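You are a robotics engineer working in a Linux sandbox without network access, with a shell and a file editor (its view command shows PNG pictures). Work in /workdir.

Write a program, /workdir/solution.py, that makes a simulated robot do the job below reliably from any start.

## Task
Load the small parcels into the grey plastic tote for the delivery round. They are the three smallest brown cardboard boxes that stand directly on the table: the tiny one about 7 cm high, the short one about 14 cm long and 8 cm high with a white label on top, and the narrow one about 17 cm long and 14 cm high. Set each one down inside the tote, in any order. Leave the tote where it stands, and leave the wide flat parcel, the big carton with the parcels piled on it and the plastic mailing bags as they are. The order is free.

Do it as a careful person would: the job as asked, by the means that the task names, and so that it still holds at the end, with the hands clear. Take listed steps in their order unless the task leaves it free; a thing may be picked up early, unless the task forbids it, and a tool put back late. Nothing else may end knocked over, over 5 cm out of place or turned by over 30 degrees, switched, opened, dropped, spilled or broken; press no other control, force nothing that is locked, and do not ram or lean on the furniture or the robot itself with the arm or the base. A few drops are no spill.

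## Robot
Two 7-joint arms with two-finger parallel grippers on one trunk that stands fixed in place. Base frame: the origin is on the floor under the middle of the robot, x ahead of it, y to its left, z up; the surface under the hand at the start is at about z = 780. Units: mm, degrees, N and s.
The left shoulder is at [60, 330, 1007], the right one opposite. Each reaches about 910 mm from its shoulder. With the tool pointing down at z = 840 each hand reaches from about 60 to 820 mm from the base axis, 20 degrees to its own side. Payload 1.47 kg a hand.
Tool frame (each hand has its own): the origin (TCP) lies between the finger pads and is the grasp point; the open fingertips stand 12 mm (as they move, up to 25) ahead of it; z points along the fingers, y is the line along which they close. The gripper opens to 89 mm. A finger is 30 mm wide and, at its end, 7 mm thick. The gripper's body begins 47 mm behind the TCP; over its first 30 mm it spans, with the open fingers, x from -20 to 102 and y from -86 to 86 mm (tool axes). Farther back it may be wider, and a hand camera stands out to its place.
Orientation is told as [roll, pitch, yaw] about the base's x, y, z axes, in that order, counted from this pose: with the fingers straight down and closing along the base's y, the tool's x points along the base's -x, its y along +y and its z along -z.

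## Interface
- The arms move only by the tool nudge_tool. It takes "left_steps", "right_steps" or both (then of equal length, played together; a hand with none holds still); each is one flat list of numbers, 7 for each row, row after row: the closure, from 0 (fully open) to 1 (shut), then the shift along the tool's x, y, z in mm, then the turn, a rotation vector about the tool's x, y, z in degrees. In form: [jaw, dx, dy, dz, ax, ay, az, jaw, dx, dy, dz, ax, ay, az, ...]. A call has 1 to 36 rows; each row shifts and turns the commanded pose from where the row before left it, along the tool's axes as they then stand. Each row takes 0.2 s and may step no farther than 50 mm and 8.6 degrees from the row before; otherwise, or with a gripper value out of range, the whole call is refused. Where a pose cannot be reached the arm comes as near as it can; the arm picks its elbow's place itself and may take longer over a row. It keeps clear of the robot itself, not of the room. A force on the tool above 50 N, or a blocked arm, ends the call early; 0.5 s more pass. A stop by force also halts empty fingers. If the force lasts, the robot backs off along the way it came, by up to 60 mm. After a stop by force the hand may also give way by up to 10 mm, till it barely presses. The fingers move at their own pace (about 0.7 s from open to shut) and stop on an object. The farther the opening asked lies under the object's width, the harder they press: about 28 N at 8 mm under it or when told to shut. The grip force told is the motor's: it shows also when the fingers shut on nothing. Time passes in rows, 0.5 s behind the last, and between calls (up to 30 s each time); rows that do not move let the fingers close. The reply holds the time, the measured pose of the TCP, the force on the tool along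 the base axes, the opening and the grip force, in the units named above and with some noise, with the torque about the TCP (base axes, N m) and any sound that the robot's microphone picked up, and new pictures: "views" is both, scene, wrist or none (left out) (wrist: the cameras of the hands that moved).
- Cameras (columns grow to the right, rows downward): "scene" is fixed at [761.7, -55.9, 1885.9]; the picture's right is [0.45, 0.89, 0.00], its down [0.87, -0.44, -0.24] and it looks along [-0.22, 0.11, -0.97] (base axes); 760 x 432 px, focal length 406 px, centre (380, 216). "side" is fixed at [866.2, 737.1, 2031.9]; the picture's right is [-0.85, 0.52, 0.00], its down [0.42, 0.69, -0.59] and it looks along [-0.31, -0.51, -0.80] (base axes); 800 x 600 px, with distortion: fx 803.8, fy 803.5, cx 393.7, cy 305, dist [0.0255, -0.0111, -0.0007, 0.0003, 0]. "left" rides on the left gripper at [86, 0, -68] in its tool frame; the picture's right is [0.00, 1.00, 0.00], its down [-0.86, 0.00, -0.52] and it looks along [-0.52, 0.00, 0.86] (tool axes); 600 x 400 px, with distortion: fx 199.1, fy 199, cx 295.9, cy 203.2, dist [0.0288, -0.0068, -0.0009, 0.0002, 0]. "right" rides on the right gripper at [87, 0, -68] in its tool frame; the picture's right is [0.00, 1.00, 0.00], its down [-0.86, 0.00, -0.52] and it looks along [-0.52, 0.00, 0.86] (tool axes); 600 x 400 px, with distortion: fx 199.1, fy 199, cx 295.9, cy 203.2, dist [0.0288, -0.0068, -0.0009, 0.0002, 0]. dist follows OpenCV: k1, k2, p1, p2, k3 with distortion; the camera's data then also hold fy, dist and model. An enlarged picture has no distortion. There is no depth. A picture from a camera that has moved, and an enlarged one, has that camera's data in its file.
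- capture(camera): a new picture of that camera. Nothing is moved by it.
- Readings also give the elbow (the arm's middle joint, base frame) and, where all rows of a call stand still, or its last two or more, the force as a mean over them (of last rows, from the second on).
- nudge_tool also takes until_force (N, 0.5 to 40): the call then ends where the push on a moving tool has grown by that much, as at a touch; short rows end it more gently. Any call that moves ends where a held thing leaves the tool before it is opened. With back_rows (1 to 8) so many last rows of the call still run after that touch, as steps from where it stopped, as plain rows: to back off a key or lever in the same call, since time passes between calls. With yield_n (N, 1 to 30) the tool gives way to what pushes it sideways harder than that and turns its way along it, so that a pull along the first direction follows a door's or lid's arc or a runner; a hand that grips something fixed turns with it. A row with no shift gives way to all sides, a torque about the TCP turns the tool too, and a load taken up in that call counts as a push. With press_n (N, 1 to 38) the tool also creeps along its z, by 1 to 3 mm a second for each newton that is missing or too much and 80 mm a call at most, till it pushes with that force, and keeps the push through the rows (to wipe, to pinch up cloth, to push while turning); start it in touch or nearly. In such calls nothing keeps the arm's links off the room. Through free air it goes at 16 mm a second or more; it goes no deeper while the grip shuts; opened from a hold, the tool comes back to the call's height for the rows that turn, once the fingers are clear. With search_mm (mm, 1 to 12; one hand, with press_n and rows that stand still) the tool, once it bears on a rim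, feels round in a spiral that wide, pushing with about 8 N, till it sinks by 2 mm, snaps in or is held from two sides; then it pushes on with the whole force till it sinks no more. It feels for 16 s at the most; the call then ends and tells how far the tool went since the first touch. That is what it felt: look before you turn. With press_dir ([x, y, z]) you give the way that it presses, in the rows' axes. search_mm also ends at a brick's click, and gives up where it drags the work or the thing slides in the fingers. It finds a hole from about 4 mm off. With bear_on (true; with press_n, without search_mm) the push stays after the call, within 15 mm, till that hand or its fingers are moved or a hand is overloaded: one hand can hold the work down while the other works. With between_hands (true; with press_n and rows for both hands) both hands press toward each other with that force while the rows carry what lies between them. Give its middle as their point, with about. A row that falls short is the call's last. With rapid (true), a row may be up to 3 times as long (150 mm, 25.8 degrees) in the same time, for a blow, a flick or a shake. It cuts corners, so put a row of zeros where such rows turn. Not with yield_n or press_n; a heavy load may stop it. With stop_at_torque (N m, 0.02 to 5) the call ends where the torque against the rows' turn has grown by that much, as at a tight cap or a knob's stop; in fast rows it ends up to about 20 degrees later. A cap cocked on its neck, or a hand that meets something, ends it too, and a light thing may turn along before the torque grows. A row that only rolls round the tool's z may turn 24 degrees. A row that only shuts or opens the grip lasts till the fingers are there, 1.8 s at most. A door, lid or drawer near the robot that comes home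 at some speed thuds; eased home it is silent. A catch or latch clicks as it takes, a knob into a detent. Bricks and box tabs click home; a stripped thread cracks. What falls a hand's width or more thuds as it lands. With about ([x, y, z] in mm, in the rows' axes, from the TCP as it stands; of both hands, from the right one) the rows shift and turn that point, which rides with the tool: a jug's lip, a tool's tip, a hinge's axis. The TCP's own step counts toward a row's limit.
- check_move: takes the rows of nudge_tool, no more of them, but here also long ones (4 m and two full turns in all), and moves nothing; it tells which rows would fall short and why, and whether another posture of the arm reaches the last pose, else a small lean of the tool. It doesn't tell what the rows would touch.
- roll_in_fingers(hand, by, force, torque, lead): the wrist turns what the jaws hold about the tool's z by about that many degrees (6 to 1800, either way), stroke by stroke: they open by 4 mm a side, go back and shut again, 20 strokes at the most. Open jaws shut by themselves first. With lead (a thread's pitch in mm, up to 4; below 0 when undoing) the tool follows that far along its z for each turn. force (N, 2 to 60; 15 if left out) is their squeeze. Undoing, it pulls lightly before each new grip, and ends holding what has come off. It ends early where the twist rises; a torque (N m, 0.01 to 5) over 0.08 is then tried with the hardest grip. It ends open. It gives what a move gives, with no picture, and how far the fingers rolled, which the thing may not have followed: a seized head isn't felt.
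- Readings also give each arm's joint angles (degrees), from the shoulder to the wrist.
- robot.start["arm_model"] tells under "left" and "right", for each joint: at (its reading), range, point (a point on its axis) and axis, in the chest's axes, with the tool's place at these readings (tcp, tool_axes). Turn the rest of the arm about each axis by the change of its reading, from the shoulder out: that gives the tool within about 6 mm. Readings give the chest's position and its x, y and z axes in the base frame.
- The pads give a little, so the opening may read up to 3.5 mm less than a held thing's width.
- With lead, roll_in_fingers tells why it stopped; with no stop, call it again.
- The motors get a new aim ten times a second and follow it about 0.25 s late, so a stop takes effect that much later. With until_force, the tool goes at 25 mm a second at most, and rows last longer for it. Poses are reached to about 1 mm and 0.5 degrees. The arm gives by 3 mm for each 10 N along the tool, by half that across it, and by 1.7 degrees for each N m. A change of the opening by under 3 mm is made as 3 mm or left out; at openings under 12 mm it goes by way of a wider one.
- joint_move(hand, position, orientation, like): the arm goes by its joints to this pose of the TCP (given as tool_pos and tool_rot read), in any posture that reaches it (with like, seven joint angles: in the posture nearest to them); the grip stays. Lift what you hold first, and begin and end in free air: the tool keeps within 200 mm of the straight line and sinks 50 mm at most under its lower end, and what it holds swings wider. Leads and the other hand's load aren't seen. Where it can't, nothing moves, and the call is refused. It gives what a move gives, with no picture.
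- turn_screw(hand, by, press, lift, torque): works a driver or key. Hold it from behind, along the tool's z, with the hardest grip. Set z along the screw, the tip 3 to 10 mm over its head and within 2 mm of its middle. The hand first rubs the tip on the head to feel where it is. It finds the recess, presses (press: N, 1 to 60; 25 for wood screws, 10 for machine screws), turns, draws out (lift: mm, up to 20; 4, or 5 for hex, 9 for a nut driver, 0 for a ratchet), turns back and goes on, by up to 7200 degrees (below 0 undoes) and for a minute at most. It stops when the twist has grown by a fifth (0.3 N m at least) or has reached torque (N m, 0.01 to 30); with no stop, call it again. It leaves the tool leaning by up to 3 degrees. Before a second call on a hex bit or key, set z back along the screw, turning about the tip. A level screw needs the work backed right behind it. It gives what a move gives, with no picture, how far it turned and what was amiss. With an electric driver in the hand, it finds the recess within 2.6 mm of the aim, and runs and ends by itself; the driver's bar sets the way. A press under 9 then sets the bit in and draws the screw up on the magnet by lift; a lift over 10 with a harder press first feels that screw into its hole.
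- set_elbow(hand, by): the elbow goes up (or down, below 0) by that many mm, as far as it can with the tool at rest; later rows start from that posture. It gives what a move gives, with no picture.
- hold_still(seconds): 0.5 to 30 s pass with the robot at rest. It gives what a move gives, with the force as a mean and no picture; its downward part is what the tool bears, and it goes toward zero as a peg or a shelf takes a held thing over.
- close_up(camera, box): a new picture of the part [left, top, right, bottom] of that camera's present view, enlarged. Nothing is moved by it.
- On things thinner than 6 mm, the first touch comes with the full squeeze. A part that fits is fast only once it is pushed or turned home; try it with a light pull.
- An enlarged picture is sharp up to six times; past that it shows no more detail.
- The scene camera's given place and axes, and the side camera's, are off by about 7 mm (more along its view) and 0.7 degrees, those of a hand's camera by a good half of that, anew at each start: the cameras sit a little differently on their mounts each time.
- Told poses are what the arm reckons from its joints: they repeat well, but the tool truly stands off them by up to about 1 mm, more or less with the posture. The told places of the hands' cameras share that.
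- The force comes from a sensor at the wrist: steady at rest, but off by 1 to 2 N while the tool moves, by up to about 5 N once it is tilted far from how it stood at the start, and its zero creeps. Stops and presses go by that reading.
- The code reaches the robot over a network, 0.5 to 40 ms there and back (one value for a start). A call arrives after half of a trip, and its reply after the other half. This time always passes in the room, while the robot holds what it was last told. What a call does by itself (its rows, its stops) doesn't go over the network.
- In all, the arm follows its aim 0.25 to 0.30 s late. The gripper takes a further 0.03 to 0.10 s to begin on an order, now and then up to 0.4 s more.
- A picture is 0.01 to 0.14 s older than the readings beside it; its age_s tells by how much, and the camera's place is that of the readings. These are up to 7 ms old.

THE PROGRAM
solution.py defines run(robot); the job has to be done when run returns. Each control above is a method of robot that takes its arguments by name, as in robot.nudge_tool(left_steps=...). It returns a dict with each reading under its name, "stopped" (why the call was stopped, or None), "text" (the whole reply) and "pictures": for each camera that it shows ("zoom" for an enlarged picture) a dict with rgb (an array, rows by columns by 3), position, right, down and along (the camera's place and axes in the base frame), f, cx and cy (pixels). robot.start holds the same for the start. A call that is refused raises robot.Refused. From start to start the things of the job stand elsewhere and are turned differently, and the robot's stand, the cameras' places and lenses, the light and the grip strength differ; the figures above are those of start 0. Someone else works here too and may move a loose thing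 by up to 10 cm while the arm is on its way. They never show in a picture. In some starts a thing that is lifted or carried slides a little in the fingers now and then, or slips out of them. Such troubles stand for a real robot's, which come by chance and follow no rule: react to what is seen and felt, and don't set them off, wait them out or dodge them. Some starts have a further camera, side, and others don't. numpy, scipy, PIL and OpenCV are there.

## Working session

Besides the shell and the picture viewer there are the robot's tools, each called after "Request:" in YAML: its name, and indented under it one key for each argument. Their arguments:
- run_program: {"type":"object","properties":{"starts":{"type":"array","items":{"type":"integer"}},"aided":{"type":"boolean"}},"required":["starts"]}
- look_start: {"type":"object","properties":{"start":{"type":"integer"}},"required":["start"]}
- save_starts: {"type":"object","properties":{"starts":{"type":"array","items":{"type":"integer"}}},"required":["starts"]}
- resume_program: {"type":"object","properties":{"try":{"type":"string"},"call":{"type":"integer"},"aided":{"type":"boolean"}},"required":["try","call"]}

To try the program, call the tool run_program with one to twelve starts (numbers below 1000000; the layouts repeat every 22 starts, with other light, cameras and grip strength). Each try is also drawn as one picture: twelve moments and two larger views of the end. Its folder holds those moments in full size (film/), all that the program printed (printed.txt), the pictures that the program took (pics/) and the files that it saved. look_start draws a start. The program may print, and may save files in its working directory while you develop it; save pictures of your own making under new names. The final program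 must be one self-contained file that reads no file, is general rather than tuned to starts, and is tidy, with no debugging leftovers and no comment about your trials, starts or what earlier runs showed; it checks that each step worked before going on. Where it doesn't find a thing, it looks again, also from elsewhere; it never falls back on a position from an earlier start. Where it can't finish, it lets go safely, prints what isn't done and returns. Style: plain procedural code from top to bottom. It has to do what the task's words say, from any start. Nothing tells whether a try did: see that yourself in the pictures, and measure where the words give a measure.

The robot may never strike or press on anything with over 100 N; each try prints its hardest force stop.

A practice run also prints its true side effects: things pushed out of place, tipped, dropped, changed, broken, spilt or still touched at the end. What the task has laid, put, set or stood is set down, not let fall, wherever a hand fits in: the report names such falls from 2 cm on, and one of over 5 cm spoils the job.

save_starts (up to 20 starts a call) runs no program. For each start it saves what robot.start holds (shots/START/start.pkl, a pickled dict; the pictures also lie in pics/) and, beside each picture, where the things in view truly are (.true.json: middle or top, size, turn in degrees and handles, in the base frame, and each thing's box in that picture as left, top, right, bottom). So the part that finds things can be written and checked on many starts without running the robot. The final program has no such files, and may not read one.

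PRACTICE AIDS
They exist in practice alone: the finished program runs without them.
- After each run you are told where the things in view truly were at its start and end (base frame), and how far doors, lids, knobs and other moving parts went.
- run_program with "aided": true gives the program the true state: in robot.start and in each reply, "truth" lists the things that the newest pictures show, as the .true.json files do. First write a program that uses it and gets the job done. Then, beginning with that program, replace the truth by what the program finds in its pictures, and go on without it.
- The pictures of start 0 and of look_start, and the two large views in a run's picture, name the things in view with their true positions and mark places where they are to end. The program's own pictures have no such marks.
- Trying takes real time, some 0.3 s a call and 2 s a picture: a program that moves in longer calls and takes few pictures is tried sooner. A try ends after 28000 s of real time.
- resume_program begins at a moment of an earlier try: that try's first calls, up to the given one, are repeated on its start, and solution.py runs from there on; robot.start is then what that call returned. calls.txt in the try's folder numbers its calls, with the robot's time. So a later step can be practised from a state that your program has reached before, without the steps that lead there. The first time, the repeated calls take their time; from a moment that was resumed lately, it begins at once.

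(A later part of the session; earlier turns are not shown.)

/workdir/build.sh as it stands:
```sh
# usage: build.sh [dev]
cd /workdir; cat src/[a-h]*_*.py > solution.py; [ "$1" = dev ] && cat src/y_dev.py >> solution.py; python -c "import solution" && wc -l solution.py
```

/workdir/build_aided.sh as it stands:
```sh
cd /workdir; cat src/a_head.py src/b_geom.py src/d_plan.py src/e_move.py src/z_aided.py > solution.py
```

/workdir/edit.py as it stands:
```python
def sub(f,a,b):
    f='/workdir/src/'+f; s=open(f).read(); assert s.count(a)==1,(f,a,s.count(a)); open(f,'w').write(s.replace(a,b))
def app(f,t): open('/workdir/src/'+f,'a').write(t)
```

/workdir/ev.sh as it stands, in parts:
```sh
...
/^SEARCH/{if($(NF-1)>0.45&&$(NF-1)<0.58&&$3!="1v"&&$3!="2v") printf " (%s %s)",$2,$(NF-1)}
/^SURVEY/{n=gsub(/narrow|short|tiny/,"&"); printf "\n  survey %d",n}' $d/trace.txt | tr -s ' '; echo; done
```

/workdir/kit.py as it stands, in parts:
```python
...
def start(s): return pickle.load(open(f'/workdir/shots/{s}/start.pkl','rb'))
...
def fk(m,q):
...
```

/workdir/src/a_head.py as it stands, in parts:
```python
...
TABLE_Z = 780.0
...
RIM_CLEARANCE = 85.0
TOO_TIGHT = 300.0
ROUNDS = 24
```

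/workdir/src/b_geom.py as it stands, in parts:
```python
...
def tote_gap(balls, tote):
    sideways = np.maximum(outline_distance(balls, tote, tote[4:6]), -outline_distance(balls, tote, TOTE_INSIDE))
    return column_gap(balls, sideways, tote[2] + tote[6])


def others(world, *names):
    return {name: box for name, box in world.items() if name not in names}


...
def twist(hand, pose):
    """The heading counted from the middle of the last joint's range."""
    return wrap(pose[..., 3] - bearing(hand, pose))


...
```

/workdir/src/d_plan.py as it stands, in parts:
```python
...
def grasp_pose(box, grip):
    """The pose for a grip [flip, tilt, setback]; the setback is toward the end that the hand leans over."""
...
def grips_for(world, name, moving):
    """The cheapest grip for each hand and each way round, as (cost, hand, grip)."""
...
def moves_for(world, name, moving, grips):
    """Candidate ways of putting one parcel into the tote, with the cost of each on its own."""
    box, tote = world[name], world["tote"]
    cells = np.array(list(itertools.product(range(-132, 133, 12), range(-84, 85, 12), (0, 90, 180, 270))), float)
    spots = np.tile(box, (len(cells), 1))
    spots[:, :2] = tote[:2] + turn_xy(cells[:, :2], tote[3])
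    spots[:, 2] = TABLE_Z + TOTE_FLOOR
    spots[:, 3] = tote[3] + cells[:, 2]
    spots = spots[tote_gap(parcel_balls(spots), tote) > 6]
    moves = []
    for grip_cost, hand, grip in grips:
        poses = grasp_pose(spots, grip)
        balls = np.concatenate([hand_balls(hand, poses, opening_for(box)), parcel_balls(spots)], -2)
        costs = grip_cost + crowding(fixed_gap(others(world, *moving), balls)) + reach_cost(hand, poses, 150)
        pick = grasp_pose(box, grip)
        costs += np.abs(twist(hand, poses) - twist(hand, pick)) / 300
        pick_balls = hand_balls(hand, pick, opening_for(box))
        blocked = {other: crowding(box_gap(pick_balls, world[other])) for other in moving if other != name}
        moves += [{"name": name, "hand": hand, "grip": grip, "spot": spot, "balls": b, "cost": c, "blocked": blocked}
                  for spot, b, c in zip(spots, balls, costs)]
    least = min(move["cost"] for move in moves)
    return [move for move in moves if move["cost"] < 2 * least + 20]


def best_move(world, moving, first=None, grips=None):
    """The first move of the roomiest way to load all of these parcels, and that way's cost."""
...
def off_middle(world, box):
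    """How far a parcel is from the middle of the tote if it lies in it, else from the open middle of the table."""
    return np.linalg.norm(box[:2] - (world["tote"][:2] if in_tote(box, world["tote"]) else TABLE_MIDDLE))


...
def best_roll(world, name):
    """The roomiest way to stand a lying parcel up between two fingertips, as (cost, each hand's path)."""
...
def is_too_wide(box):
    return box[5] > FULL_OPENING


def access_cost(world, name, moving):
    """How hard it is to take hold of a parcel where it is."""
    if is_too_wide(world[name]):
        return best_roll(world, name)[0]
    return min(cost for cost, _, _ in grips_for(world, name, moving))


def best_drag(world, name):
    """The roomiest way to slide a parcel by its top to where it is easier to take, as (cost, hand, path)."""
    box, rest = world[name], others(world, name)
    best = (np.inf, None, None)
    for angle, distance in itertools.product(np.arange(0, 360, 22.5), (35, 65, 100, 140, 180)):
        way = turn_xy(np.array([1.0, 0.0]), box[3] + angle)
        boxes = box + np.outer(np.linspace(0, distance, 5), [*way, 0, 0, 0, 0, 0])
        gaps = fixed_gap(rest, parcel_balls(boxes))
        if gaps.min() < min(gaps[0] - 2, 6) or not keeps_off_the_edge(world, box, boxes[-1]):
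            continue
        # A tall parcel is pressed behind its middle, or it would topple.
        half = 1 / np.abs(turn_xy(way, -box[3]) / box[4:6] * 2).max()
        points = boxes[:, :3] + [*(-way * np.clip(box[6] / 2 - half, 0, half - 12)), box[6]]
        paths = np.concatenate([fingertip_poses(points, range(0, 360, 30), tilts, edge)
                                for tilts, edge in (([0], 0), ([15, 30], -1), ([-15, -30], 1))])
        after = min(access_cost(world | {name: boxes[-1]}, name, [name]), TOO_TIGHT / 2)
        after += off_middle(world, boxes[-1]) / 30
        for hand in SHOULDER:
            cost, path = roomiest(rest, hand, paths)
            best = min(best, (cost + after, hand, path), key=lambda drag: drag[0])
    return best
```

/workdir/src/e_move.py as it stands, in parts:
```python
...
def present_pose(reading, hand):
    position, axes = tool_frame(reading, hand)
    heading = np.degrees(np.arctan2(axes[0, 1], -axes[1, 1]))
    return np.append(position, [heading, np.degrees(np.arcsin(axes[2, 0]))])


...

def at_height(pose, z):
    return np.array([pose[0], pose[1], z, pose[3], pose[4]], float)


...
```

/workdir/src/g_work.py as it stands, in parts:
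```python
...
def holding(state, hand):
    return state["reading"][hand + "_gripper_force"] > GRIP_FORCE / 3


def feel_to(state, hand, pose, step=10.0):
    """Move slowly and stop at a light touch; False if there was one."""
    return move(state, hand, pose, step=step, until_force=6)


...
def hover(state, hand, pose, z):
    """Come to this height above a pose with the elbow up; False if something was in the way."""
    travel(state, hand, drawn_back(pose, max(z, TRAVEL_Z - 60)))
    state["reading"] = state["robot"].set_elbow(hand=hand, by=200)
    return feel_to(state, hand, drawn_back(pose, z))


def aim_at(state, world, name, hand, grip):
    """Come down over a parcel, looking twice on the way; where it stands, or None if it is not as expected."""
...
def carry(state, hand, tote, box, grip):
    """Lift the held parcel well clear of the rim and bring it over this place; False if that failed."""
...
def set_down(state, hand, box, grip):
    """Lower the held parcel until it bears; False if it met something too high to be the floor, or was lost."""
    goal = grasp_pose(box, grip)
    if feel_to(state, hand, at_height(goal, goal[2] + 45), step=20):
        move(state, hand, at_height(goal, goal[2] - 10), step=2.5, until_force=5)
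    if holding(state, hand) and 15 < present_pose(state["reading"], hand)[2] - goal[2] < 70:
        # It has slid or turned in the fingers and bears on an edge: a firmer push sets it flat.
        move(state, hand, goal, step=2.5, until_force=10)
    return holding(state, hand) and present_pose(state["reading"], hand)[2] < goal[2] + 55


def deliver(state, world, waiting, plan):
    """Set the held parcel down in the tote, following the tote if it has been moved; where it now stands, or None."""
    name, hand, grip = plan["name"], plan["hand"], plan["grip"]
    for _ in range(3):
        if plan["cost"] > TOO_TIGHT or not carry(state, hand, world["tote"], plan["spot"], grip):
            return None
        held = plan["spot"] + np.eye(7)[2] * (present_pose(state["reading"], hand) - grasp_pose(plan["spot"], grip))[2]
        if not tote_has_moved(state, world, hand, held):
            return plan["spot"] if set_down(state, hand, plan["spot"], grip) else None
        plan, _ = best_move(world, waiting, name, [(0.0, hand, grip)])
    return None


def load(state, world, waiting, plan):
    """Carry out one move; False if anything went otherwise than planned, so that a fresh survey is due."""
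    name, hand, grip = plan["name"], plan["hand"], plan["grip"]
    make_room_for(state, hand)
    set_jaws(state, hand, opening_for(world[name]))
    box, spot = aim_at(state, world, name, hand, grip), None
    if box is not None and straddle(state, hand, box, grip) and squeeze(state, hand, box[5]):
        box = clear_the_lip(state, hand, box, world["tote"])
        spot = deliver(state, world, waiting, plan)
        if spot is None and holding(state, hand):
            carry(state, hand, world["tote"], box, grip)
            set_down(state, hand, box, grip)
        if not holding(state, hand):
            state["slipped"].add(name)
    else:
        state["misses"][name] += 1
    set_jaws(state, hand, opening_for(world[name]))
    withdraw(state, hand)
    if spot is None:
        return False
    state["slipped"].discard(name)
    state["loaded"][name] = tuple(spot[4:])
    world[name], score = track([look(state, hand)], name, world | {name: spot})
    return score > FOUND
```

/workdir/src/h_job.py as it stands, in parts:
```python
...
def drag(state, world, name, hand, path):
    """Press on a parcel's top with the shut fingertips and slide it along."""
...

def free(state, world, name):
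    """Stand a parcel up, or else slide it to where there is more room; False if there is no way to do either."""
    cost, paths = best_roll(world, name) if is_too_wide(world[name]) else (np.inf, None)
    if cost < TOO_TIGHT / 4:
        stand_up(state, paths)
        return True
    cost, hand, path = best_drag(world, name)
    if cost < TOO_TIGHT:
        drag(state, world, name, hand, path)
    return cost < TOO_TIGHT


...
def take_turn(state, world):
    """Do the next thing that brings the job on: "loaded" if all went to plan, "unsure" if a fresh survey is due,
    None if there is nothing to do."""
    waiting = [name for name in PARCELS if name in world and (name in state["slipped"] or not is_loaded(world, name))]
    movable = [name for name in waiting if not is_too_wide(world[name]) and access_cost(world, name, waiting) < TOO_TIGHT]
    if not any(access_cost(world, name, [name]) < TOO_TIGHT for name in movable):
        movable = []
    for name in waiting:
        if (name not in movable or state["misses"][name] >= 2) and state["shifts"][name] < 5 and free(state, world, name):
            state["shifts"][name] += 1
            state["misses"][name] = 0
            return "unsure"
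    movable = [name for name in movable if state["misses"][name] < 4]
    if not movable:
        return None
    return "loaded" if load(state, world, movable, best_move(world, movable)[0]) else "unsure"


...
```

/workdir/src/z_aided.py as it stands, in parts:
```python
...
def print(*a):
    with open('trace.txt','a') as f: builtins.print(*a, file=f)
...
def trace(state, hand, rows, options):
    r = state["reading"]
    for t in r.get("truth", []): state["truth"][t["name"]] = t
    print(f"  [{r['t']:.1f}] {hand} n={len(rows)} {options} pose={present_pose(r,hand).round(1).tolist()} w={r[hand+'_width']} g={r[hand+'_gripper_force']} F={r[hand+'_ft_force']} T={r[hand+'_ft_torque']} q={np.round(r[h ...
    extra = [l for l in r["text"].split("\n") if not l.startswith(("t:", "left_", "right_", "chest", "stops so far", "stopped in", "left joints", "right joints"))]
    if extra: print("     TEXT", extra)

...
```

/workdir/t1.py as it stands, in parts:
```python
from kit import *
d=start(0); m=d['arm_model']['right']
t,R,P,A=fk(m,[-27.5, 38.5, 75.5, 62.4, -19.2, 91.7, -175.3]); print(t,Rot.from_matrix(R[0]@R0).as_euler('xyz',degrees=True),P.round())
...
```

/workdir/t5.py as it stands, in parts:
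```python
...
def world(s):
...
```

View /workdir/runs/015_start79/film.png

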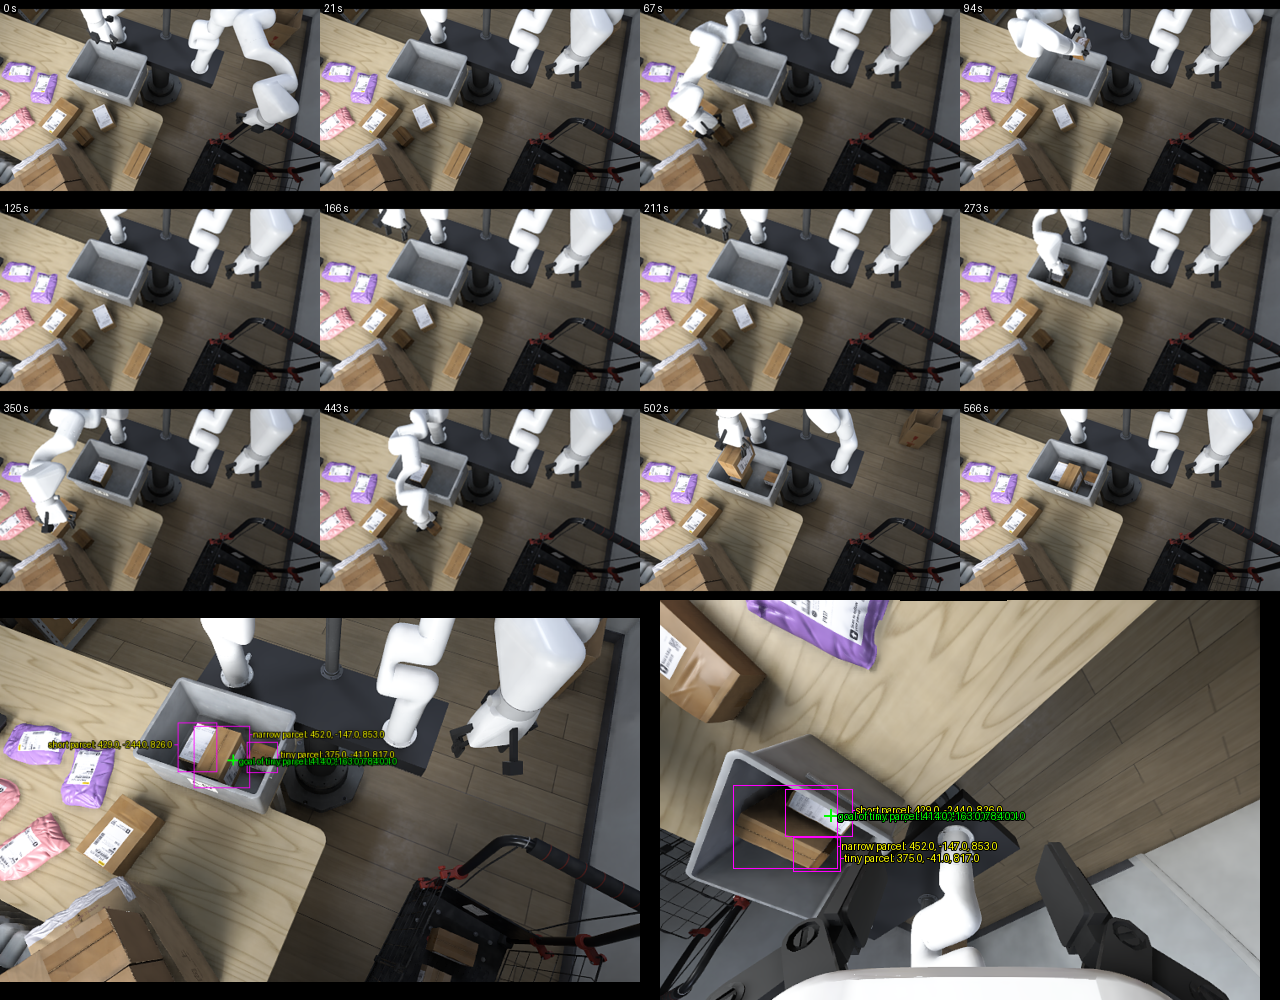

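```bash
cd /workdir && cat > t10.py <<'E'
from kit import *
import re,ast,mk,sys
S=mk.load('a','b')
M=start(0)['arm_model']
rows=[]
for d in sorted(glob.glob('runs/0%s*_start*'%(sys.argv[1] if len(sys.argv)>1 else '1[03-9]'))):
    try: L=open(d+'/trace.txt').read().split('\n')
    except: continue
    tote=None
    for i,l in enumerate(L):
        if l.startswith('SEARCH tote') and '1v' not in l:
            tote=np.array(ast.literal_eval(l[l.index('['):l.index(']')+1]))
        m=re.match(r'\s+#(\d+) \[[\d.]+\] (\w+) .*pose=(\[.*?\]) w=([\d.]+) g=([\d.]+).* q=(\[.*?\])',l)
        if m and tote is not None:
            h=m[2]; q=np.array(ast.literal_eval(m[6]),float); t,R,P,A=fk(M[h],q); P=P[0]
            sh,el,wr=P[1],P[3],P[5]
            u=(wr-sh)/np.linalg.norm(wr-sh); e=el-sh; e-=u*(e@u); up=np.array([0,0,1.])-u*u[2]; up/=np.linalg.norm(up)
            sw=np.degrees(np.arctan2(np.cross(up,e)@u,up@e))
            pts=np.r_[np.linspace(sh,el,8)[2:],np.linspace(el,wr,12)]
            gap=S.tote_gap(np.c_[pts,np.full(len(pts),50)],tote)
            rows.append((gap,d[5:],int(m[1]),h,round(sw),float(m[5]),m[3],m[6]))
rows.sort(key=lambda r:r[0])
for r in rows[:14]: print(round(r[0]),*r[1:])
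print()
rows.sort(key=lambda r:-abs(r[4])); seen=set()
for r in rows:
    if r[1] not in seen and len(seen)<16: seen.add(r[1]); print(round(r[0]),*r[1:])
E
python t10.py
```

```text
20 010_start51 202 right 39 0.0 [814.9, -165.6, 826.2, 69.0, 35.0] [-13, 71, 42, 50, -8, 52, -66]
20 010_start51 203 right 39 18.0 [814.8, -165.6, 826.4, 69.0, 35.0] [-13, 71, 42, 50, -8, 52, -66]
24 013_start52 50 right -2 11.6 [418.4, -304.5, 850.7, -1.9, 30.0] [-7, -20, 5, 172, -30, -3, 30]
24 013_start52 51 right -2 0.1 [418.4, -304.5, 850.7, -1.9, 30.0] [-7, -20, 5, 172, -30, -3, 30]
25 010_start49 22 right 5 0.1 [814.5, -115.5, 825.5, 68.9, 35.3] [7, 67, 5, 46, 33, 54, -77]
26 014_start71 43 right 9 0.0 [812.5, -122.6, 828.8, 68.7, 39.9] [3, 64, 10, 53, 35, 50, -82]
26 014_start71 44 right 9 19.0 [812.6, -122.7, 828.8, 68.7, 39.9] [3, 64, 10, 53, 35, 50, -82]
29 010_start44 42 right 5 0.1 [814.9, -164.6, 829.2, 69.4, 40.2] [1, 64, 6, 52, 39, 54, -87]
29 010_start44 43 right 5 5.6 [815.0, -164.5, 828.3, 69.3, 40.2] [1, 64, 6, 52, 39, 54, -87]
30 015_start78 22 right 9 0.1 [805.6, -53.4, 843.8, -7.9, 29.9] [19, 60, 10, 55, -34, 43, 50]
31 013_start56 51 right 0 16.2 [536.6, -355.8, 848.6, 5.7, 30.1] [-1, 4, 4, 146, 54, 1, -56]
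31 015_start78 24 right 9 16.6 [806.1, -52.9, 844.7, -7.8, 30.0] [18, 60, 10, 55, -34, 43, 50]
31 010_start46 42 right 5 0.0 [814.3, -213.9, 823.2, 68.8, 30.0] [0, 66, 5, 45, 27, 60, -80]
31 010_start46 43 right 5 18.9 [814.2, -213.9, 823.3, 68.8, 30.0] [0, 66, 5, 45, 27, 60, -80]

109 010_start48 82 right -112 0.1 [559.2, 60.1, 1200.5, -0.1, 35.1] [-93, -72, 52, 69, 78, 96, 7]
149 010_start51 128 right -105 0.1 [557.4, 61.2, 1199.9, 0.5, 34.9] [-90, -69, 57, 70, 73, 92, 7]
36 015_start79 33 right 98 18.5 [368.5, -84.9, 927.4, -177.0, 28.9] [146, -87, -71, 108, -51, 113, -97]
144 014_start70 108 right 83 0.0 [331.6, -600.1, 1198.8, -44.7, -0.1] [-117, 52, 131, 87, -46, 123, 43]
193 013_start51 105 right 66 0.1 [329.7, -600.2, 1199.8, -45.0, -0.1] [52, -43, -53, 89, -37, 115, 35]
192 014_start66 27 right 63 0.0 [329.2, -598.7, 1201.4, -45.2, -0.2] [50, -41, -53, 89, -35, 114, 34]
164 010_start44 83 right -60 0.1 [560.3, 60.1, 1200.2, -0.1, 35.2] [-81, -44, 87, 72, 34, 72, 20]
129 010_start46 81 right -59 0.1 [559.9, 60.1, 1202.8, 0.1, 35.0] [-81, -43, 87, 72, 34, 72, 20]
503 013_start56 106 left -58 0.0 [330.3, 500.2, 1201.0, 30.0, -0.3] [45, -42, -40, 99, -28, 113, 31]
404 013_start54 80 left -56 0.1 [331.7, 499.8, 1201.3, 29.8, 0.0] [43, -41, -40, 99, -27, 112, 30]
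416 013_start55 185 left -55 0.0 [330.9, 500.2, 1199.1, 29.8, -0.1] [43, -41, -40, 100, -27, 112, 30]
372 013_start57 103 left -48 0.2 [328.8, 499.7, 1198.3, 30.1, 0.0] [35, -38, -37, 101, -23, 110, 26]
210 014_start59 82 left 46 16.9 [441.5, -248.3, 1091.7, -0.1, 17.0] [76, 52, -53, 32, 30, 92, 49]
396 015_start76 104 left -45 0.0 [330.9, 500.9, 1199.5, 29.9, 0.1] [31, -36, -36, 100, -21, 108, 23]
209 015_start81 96 right 43 0.0 [329.2, -600.0, 1200.4, -45.1, 0.0] [34, -30, -52, 90, -24, 107, 24]
383 010_start45 135 left -39 0.0 [328.6, 499.2, 1200.2, 30.3, -0.0] [27, -34, -34, 101, -20, 108, 21]
```

```bash
cd /workdir && python - <<'E'
from edit import *
sub('e_move.py','''def at_height(pose, z):''','''def raise_elbow(state, hand):
    """Keep the forearm off the tote: the elbow sinks while the hand turns."""
    state["reading"] = state["robot"].set_elbow(hand=hand, by=400)


def at_height(pose, z):''')
sub('g_work.py','''    state["reading"] = state["robot"].set_elbow(hand=hand, by=200)
''','''    raise_elbow(state, hand)
''')
sub('g_work.py','''    goal = grasp_pose(box, grip)
    if feel_to(''','''    goal = grasp_pose(box, grip)
    raise_elbow(state, hand)
    if feel_to(''')
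sub('g_work.py','best_move(world, waiting, name, [(0.0, hand, grip)])','best_move(world | {name: held}, waiting, name, [(0.0, hand, grip)])')
sub('d_plan.py','costs += np.abs(twist(hand, poses) - twist(hand, pick)) / 300','costs += ((twist(hand, poses) - twist(hand, pick)) / 170) ** 2')
sub('g_work.py','''        if spot is None and holding(state, hand):
            carry(state, hand, world["tote"], box, grip)
            set_down(state, hand, box, grip)
''','''        if spot is None:
            put_back(state, hand, world["tote"], box, grip)
''')
sub('g_work.py','''def load(state''','''def put_back(state, hand, tote, box, grip):
    """Return a parcel that is still held to where it stood."""
    for _ in range(3):
        if not holding(state, hand) or carry(state, hand, tote, box, grip) and set_down(state, hand, box, grip):
            return
    feel_to(state, hand, at_height(present_pose(state["reading"], hand), TABLE_Z + 40))


def load(state''')
sub('a_head.py','TOO_TIGHT = 300.0','TIGHT, TOO_TIGHT = 20.0, 300.0')
sub('h_job.py','''def free(state, world, name):
    """Stand a parcel up, or else slide it to where there is more room; False if there is no way to do either."""''','''def free(state, world, name, limit):
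    """Stand a parcel up, or else slide it to where there is more room; False if there is no way to do either
    at a cost under the limit."""''')
sub('h_job.py','''    if cost < TOO_TIGHT:
        drag(state, world, name, hand, path)
    return cost < TOO_TIGHT''','''    if cost < limit:
        drag(state, world, name, hand, path)
    return cost < limit''')
sub('h_job.py','''    movable = [name for name in waiting if not is_too_wide(world[name]) and access_cost(world, name, waiting) < TOO_TIGHT]
    if not any(access_cost(world, name, [name]) < TOO_TIGHT for name in movable):
        movable = []
    for name in waiting:
        if (name not in movable or state["misses"][name] >= 2) and state["shifts"][name] < 5 and free(state, world, name):
            state["shifts"][name] += 1
            state["misses"][name] = 0
            return "unsure"
    movable = [name for name in movable if state["misses"][name] < 4]
    if not movable:
        return None
''','''    costs = grip_costs(world, waiting)
    for name in waiting:
        limit = TOO_TIGHT if state["misses"][name] >= 2 else min(costs[name], TOO_TIGHT)
        if limit > TIGHT and state["shifts"][name] < 5 and free(state, world, name, limit):
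            state["shifts"][name] += 1
            state["misses"][name] = 0
            return "unsure"
    movable = [name for name in waiting if costs[name] < TOO_TIGHT and state["misses"][name] < 4]
    if not movable:
        return None
''')
sub('d_plan.py','''def access_cost(world, name, moving):
    """How hard it is to take hold of a parcel where it is."""
    if is_too_wide(world[name]):
        return best_roll(world, name)[0]
    return min(cost for cost, _, _ in grips_for(world, name, moving))
''','''def grip_cost(world, name):
    """How hard it is to grip a parcel where it is, among all that stands round it."""
    return np.inf if is_too_wide(world[name]) else min(cost for cost, _, _ in grips_for(world, name, [name]))


def grip_costs(world, names):
    """How hard each of these parcels is to grip once the easier ones among them are out of its way."""
    costs = {}
    for _ in names:
        rest = others(world, *[name for name in costs if costs[name] < TOO_TIGHT])
        cost, name = min((grip_cost(rest, name), name) for name in names if name not in costs)
        costs[name] = cost
    return costs
''')
sub('d_plan.py','''        after = min(access_cost(world | {name: boxes[-1]}, name, [name]), TOO_TIGHT / 2)
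        after += off_middle(world, boxes[-1]) / 30
''','''        moved = world | {name: boxes[-1]}
        after = best_roll(moved, name)[0] if is_too_wide(box) else grip_cost(moved, name)
        after = min(after, TOO_TIGHT / 2) + off_middle(world, boxes[-1]) / 30
''')
sub('d_plan.py','''    for grip_cost, hand, grip in grips:''','''    for pick_cost, hand, grip in grips:''')
sub('d_plan.py','''costs = grip_cost + crowding''','''costs = pick_cost + crowding''')
E
grep -n "access_cost" src/*.py; python t5.py; python - <<'E'
import sys; sys.path.insert(0,'/workdir')
from t5 import *
for s in range(22):
    w=s!=17 and world(s)
    if w: print(s,{k:round(v,1) for k,v in S.grip_costs(w,list(S.PARCELS)).items()})
E
```

```text
 0 | tiny r t35 s27 tw57>60 c7.8/12.4 | short r t0 s0 tw-5>1 c1.2/4.5 | narrow l t0 s0 tw17>62 c2.5/2.5 
 2 | tiny r t30 s27 tw61>87 c8.4/11.6 | short r t0 s0 tw-45>-85 c0.1/3.0 | narrow r t15 s0 tw-37>8 c2.9/2.9 
 3 | tiny r t35 s27 tw54>54 c7.9/11.8 | short r t0 s0 tw-68>-9 c1.4/3.9 | narrow r t5 s0 tw-27>-25 c2.3/2.3 
 4 | short l t20 s0 tw24>40 c2.6/15.2 | tiny r t15 s0 tw13>-19 c8.6/12.0 | narrow r t5 s0 tw26>-38 c2.1/2.1 
 5 | short r t0 s0 tw-0>-7 c1.2/11.7 | tiny r t35 s27 tw54>54 c7.9/10.4 | narrow r t10 s0 tw-0>-21 c2.3/2.3 
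 6 | short r t15 s0 tw67>1 c2.4/7.1 | tiny r t0 s-9 tw-18>-117 c1.9/4.6 | narrow r t5 s0 tw46>-14 c2.4/2.4 
 7 | tiny r t35 s27 tw57>60 c7.8/12.6 | short r t10 s0 tw69>1 c2.1/4.8 | narrow r t0 s0 tw-82>-17 c2.5/2.5 
 8 | short r t30 s0 tw76>-6 c3.9/13.3 | tiny r t0 s0 tw1>-26 c4.6/7.5 | narrow l t0 s0 tw113>57 c1.8/1.8 
 9 | short r t0 s0 tw-4>1 c1.2/11.7 | tiny r t35 s27 tw57>60 c7.8/10.5 | narrow l t0 s0 tw86>62 c2.4/2.4 
10 | tiny r t0 s-9 tw18>-34 c2.3/6.3 | narrow l t0 s0 tw-15>-37 c2.0/3.8 | short r t15 s0 tw-40>-7 c1.7/1.7 
11 | tiny r t0 s0 tw2>-33 c0.9/9.7 | short r t15 s0 tw-5>-5 c1.1/5.7 | narrow r t0 s0 tw3>65 c4.6/4.6 
12 | tiny r t15 s0 tw-2>11 c8.8/16.3 | short r t30 s0 tw-28>-11 c3.4/6.8 | narrow r t15 s0 tw-68>1 c2.9/2.9 
13 | short r t0 s0 tw30>-9 c1.3/11.8 | tiny r t35 s27 tw57>58 c7.8/10.5 | narrow l t20 s0 tw5>54 c2.4/2.4 
14 | tiny r t35 s27 tw61>72 c7.8/13.3 | short r t0 s0 tw67>10 c1.3/4.0 | narrow r t25 s0 tw-41>-8 c2.4/2.4 
15 | tiny r t0 s0 tw-53>-29 c0.9/8.1 | short r t5 s0 tw-8>-1 c0.4/5.0 | narrow l t0 s0 tw21>-38 c4.6/4.6 
16 | short r t0 s0 tw-4>-41 c1.4/14.5 | tiny r t30 s27 tw61>-105 c8.7/11.5 | narrow l t0 s0 tw-39>-122 c2.6/2.6 
18 | short r t0 s0 tw-37>-25 c1.2/9.2 | tiny r t0 s0 tw22>13 c1.0/7.6 | narrow r t0 s0 tw-21>-85 c4.6/4.6 
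19 | tiny r t30 s27 tw61>79 c7.8/11.9 | short r t0 s0 tw84>24 c1.4/4.1 | narrow r t0 s0 tw64>5 c2.5/2.5 
20 | short r t0 s13 tw-27>-9 c1.8/12.6 | tiny r t35 s27 tw54>54 c7.9/10.7 | narrow l t0 s0 tw-36>-126 c2.5/2.5 
21 | tiny r t0 s0 tw-80>-26 c1.1/8.6 | short r t0 s-13 tw63>9 c0.8/5.3 | narrow r t0 s0 tw29>75 c4.6/4.6 
0 {'narrow': np.float64(0.0), 'short': np.float64(0.0), 'tiny': np.float64(7.0)}
2 {'narrow': np.float64(0.0), 'short': np.float64(0.0), 'tiny': np.float64(6.9)}
3 {'short': np.float64(0.0), 'narrow': np.float64(0.0), 'tiny': np.float64(7.1)}
4 {'narrow': np.float64(0.0), 'tiny': np.float64(1.2), 'short': np.float64(1.3)}
5 {'narrow': np.float64(0.0), 'short': np.float64(0.0), 'tiny': np.float64(7.1)}
6 {'narrow': np.float64(0.0), 'short': np.float64(1.1), 'tiny': np.float64(0.4)}
7 {'narrow': np.float64(0.0), 'short': np.float64(0.4), 'tiny': np.float64(7.0)}
8 {'narrow': np.float64(0.0), 'tiny': np.float64(2.1), 'short': np.float64(2.5)}
9 {'narrow': np.float64(0.0), 'short': np.float64(0.0), 'tiny': np.float64(7.0)}
10 {'narrow': np.float64(0.0), 'tiny': np.float64(0.4), 'short': np.float64(1.2)}
11 {'narrow': np.float64(0.0), 'tiny': np.float64(0.3), 'short': np.float64(1.0)}
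12 {'narrow': np.float64(0.0), 'tiny': np.float64(1.4), 'short': np.float64(2.1)}
13 {'short': np.float64(0.0), 'narrow': np.float64(1.3), 'tiny': np.float64(7.0)}
14 {'short': np.float64(0.0), 'narrow': np.float64(0.0), 'tiny': np.float64(6.9)}
15 {'narrow': np.float64(0.0), 'tiny': np.float64(0.0), 'short': np.float64(0.3)}
16 {'narrow': np.float64(0.0), 'short': np.float64(0.1), 'tiny': np.float64(6.9)}
18 {'narrow': np.float64(0.0), 'short': np.float64(0.0), 'tiny': np.float64(0.1)}
19 {'narrow': np.float64(0.0), 'short': np.float64(0.0), 'tiny': np.float64(6.9)}
20 {'narrow': np.float64(0.0), 'short': np.float64(0.6), 'tiny': np.float64(7.1)}
21 {'narrow': np.float64(0.0), 'tiny': np.float64(0.3), 'short': np.float64(0.6)}
```

```bash
cd /workdir && python - <<'E'
from edit import *
sub('g_work.py','''        if spot is None:
            put_back(state, hand, world["tote"], box, grip)
        if not holding(state, hand):
            state["slipped"].add(name)
    else:
        state["misses"][name] += 1
''','''        if spot is None:
            put_back(state, hand, world["tote"], box, grip)
        dropped = not holding(state, hand)
    if dropped:
        state["slipped"].add(name)
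    elif spot is None:
        state["misses"][name] += 1
''')
sub('g_work.py','''    box, spot = aim_at(state, world, name, hand, grip), None
''','''    box, spot, dropped = aim_at(state, world, name, hand, grip), None, False
''')
E
./build.sh dev; cp -r src bak/src_1515
```

```text
1179 solution.py
```

Request:
run_program:
  starts: [85,86,87,88,89,90,91,92,93,94,95,96]

```text
start 85: the program ran to its end; ended at 257 s after 91 calls; force stops 0; side effects: none; picture: runs/016_start85/film.png
truly, at the start (base frame, mm): narrow parcel middle [508.0, 121.0, 849.0], turned -161.0 degrees; tote top [378.0, -260.0, 784.0], turned 109.0 degrees; short parcel middle [699.0, -60.0, 822.0], turned -163.0 degrees; tiny parcel middle [822.0, -198.0, 813.0], turned -111.0 degrees; tote box middle [378.0, -260.0, 870.0], turned 109.0 degrees; wide flat parcel middle [776.0, -385.0, 811.0], turned -98.0 degrees; mailing bag middle [647.0, -625.0, 795.0], turned -70.0 degrees
truly, at the end (base frame, mm): narrow parcel middle [381.0, -232.0, 853.0], turned 109.0 degrees; tote top [378.0, -260.0, 784.0], turned 109.0 degrees; short parcel middle [360.0, -353.0, 826.0], turned 109.0 degrees; tiny parcel middle [306.0, -156.0, 817.0], turned -71.0 degrees
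All three parcels are set down in the tote.

start 86: the program ran to its end; ended at 331 s after 117 calls; force stops 0; side effects: none; picture: runs/016_start86/film.png
truly, at the start (base frame, mm): narrow parcel middle [655.0, 176.0, 849.0], turned -141.0 degrees; tote top [400.0, -200.0, 784.0], turned -90.0 degrees; short parcel middle [668.0, -132.0, 822.0], turned 82.0 degrees; tiny parcel middle [822.0, -98.0, 813.0], turned -111.0 degrees; tote box middle [400.0, -200.0, 870.0], turned -90.0 degrees; right elastic cord middle [426.0, 781.0, 744.0]
truly, at the end (base frame, mm): narrow parcel middle [439.0, -126.0, 853.0], turned 180.0 degrees; tote top [400.0, -200.0, 784.0], turned -90.0 degrees; short parcel middle [368.0, -270.0, 826.0], turned 90.0 degrees; tiny parcel middle [332.0, -114.0, 817.0], turned 0.0 degrees
All three parcels are set down in the tote.

start 87: the program ran to its end; ended at 264 s after 90 calls; force stops 0; side effects: none; picture: runs/016_start87/film.png
truly, at the start (base frame, mm): narrow parcel middle [501.0, 114.0, 849.0], turned -16.0 degrees; tote top [350.0, -300.0, 784.0], turned -90.0 degrees; short parcel middle [594.0, -88.0, 822.0], turned -2.0 degrees; tiny parcel middle [720.0, -93.0, 813.0], turned -60.0 degrees; tote box middle [350.0, -300.0, 870.0], turned -90.0 degrees
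truly, at the end (base frame, mm): narrow parcel middle [390.0, -226.0, 853.0], turned 0.0 degrees; tote top [350.0, -300.0, 784.0], turned -90.0 degrees; short parcel middle [314.0, -371.0, 826.0], turned -90.0 degrees; tiny parcel middle [292.0, -214.0, 817.0], turned 0.0 degrees
All three parcels are set down in the tote.

start 88: the program ran to its end; ended at 252 s after 90 calls; force stops 0; side effects: none; picture: runs/016_start88/film.png
truly, at the start (base frame, mm): narrow parcel middle [683.0, 187.0, 849.0], turned 94.0 degrees; tote top [400.0, -250.0, 784.0], turned -90.0 degrees; short parcel middle [658.0, -91.0, 822.0], turned -73.0 degrees; tiny parcel middle [822.0, -148.0, 813.0], turned -111.0 degrees; tote box middle [400.0, -250.0, 870.0], turned -90.0 degrees; right elastic cord middle [426.0, 731.0, 744.0]
truly, at the end (base frame, mm): narrow parcel middle [364.0, -238.0, 853.0], turned 91.0 degrees; tote top [400.0, -250.0, 784.0], turned -90.0 degrees; short parcel middle [412.0, -334.0, 826.0], turned -90.0 degrees; tiny parcel middle [366.0, -133.0, 817.0], turned -90.0 degrees
All three parcels are set down in the tote.

start 89: the program ran to its end; ended at 263 s after 90 calls; force stops 0; side effects: none; picture: runs/016_start89/film.png
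truly, at the start (base frame, mm): narrow parcel middle [581.0, 231.0, 849.0], turned -138.0 degrees; tote top [400.0, -200.0, 784.0], turned -90.0 degrees; short parcel middle [730.0, 10.0, 822.0], turned -101.0 degrees; tiny parcel middle [653.0, -120.0, 813.0], turned -169.0 degrees; tote box middle [400.0, -200.0, 870.0], turned -90.0 degrees; right elastic cord middle [426.0, 781.0, 744.0]
truly, at the end (base frame, mm): narrow parcel middle [439.0, -124.0, 853.0], turned -180.0 degrees; tote top [400.0, -200.0, 784.0], turned -90.0 degrees; short parcel middle [399.0, -272.0, 826.0], turned -90.0 degrees; tiny parcel middle [343.0, -140.0, 817.0], turned -180.0 degrees
All three parcels are set down in the tote.

start 90: the program ran to its end; ended at 2318 s after 834 calls; force stops 0; side effects: none; picture: runs/016_start90/film.png
truly, at the start (base frame, mm): narrow parcel middle [614.0, 140.0, 849.0], turned 93.0 degrees; tote top [411.0, -343.0, 784.0], turned 2.0 degrees; short parcel middle [467.0, -72.0, 822.0], turned 77.0 degrees; tiny parcel middle [822.0, -198.0, 813.0], turned -111.0 degrees; tote box middle [411.0, -343.0, 870.0], turned 2.0 degrees
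truly, at the end (base frame, mm): narrow parcel middle [669.0, -23.0, 849.0], turned 64.0 degrees; tote top [411.0, -343.0, 784.0], turned 2.0 degrees; short parcel middle [415.0, -309.0, 826.0], turned 92.0 degrees; tiny parcel middle [539.0, -371.0, 817.0], turned -178.0 degrees; tote box middle [411.0, -343.0, 870.0], turned 2.0 degrees
Not done: the narrow parcel is not seen in the tote.

start 91: the program ran to its end; ended at 261 s after 91 calls; force stops 0; side effects: none; picture: runs/016_start91/film.png
truly, at the start (base frame, mm): narrow parcel middle [584.0, 130.0, 849.0], turned -76.0 degrees; tote top [400.0, -200.0, 784.0], turned -90.0 degrees; short parcel middle [647.0, -25.0, 822.0], turned 49.0 degrees; tiny parcel middle [822.0, -98.0, 813.0], turned -111.0 degrees; tote box middle [400.0, -200.0, 870.0], turned -90.0 degrees
truly, at the end (base frame, mm): narrow parcel middle [425.0, -185.0, 853.0], turned -90.0 degrees; tote top [400.0, -200.0, 784.0], turned -90.0 degrees; short parcel middle [354.0, -282.0, 826.0], turned 90.0 degrees; tiny parcel middle [365.0, -78.0, 817.0], turned -90.0 degrees
All three parcels are set down in the tote.

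start 92: the program ran to its end; ended at 266 s after 91 calls; force stops 0; side effects: none; picture: runs/016_start92/film.png
truly, at the start (base frame, mm): narrow parcel middle [527.0, 175.0, 849.0], turned 163.0 degrees; tote top [376.0, -171.0, 784.0], turned 81.0 degrees; short parcel middle [758.0, 16.0, 822.0], turned -90.0 degrees; tiny parcel middle [776.0, -130.0, 813.0], turned 29.0 degrees; tote box middle [376.0, -171.0, 870.0], turned 81.0 degrees
truly, at the end (base frame, mm): narrow parcel middle [330.0, -246.0, 853.0], turned 82.0 degrees; tote top [376.0, -171.0, 784.0], turned 81.0 degrees; short parcel middle [439.0, -93.0, 826.0], turned -98.0 degrees; tiny parcel middle [346.0, -164.0, 817.0], turned 171.0 degrees
All three parcels are set down in the tote.

start 93: the program ran to its end; ended at 256 s after 90 calls; force stops 0; side effects: none; picture: runs/016_start93/film.png
truly, at the start (base frame, mm): narrow parcel middle [598.0, 156.0, 849.0], turned -48.0 degrees; tote top [400.0, -200.0, 784.0], turned -90.0 degrees; short parcel middle [655.0, -49.0, 822.0], turned -65.0 degrees; tiny parcel middle [822.0, -98.0, 813.0], turned -111.0 degrees; tote box middle [400.0, -200.0, 870.0], turned -90.0 degrees; right elastic cord middle [426.0, 781.0, 744.0]
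truly, at the end (base frame, mm): narrow parcel middle [435.0, -115.0, 853.0], turned -90.0 degrees; tote top [400.0, -200.0, 784.0], turned -90.0 degrees; short parcel middle [366.0, -210.0, 826.0], turned -90.0 degrees; tiny parcel middle [439.0, -315.0, 817.0], turned 90.0 degrees
All three parcels are set down in the tote.

start 94: the program ran to its end; ended at 250 s after 92 calls; force stops 0; side effects: none; picture: runs/016_start94/film.png
truly, at the start (base frame, mm): narrow parcel middle [600.0, 107.0, 849.0], turned -5.0 degrees; tote top [400.0, -250.0, 784.0], turned -90.0 degrees; short parcel middle [753.0, -143.0, 822.0], turned 172.0 degrees; tiny parcel middle [620.0, -178.0, 813.0], turned 177.0 degrees; tote box middle [400.0, -250.0, 870.0], turned -90.0 degrees; mailing bag middle [647.0, -575.0, 795.0], turned -70.0 degrees
truly, at the end (base frame, mm): narrow parcel middle [360.0, -236.0, 853.0], turned -90.0 degrees; tote top [400.0, -250.0, 784.0], turned -90.0 degrees; short parcel middle [365.0, -333.0, 826.0], turned 90.0 degrees; tiny parcel middle [435.0, -131.0, 817.0], turned 90.0 degrees
All three parcels are set down in the tote.

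start 95: the program ran to its end; ended at 597 s after 208 calls; force stops 0; side effects: none; picture: runs/016_start95/film.png
truly, at the start (base frame, mm): narrow parcel middle [513.0, 79.0, 849.0], turned -130.0 degrees; tote top [400.0, -250.0, 784.0], turned -90.0 degrees; short parcel middle [686.0, 1.0, 822.0], turned 7.0 degrees; tiny parcel middle [822.0, -148.0, 813.0], turned -111.0 degrees; tote box middle [400.0, -250.0, 870.0], turned -90.0 degrees
truly, at the end (base frame, mm): narrow parcel middle [413.0, -262.0, 853.0], turned -90.0 degrees; tote top [400.0, -250.0, 784.0], turned -90.0 degrees; short parcel middle [391.0, -164.0, 826.0], turned -89.0 degrees; tiny parcel middle [365.0, -368.0, 817.0], turned 90.0 degrees
All three parcels are set down in the tote.

start 96: the program ran to its end; ended at 328 s after 116 calls; force stops 0; side effects: none; picture: runs/016_start96/film.png
truly, at the start (base frame, mm): narrow parcel middle [632.0, 76.0, 849.0], turned 179.0 degrees; tote top [371.0, -218.0, 784.0], turned 88.0 degrees; short parcel middle [739.0, -84.0, 822.0], turned 6.0 degrees; tiny parcel middle [620.0, -234.0, 813.0], turned -169.0 degrees; tote box middle [371.0, -218.0, 870.0], turned 88.0 degrees
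truly, at the end (base frame, mm): narrow parcel middle [336.0, -132.0, 853.0], turned 88.0 degrees; tote top [371.0, -218.0, 784.0], turned 88.0 degrees; short parcel middle [415.0, -302.0, 826.0], turned -92.0 degrees; tiny parcel middle [336.0, -215.0, 817.0], turned 178.0 degrees
All three parcels are set down in the tote.
```

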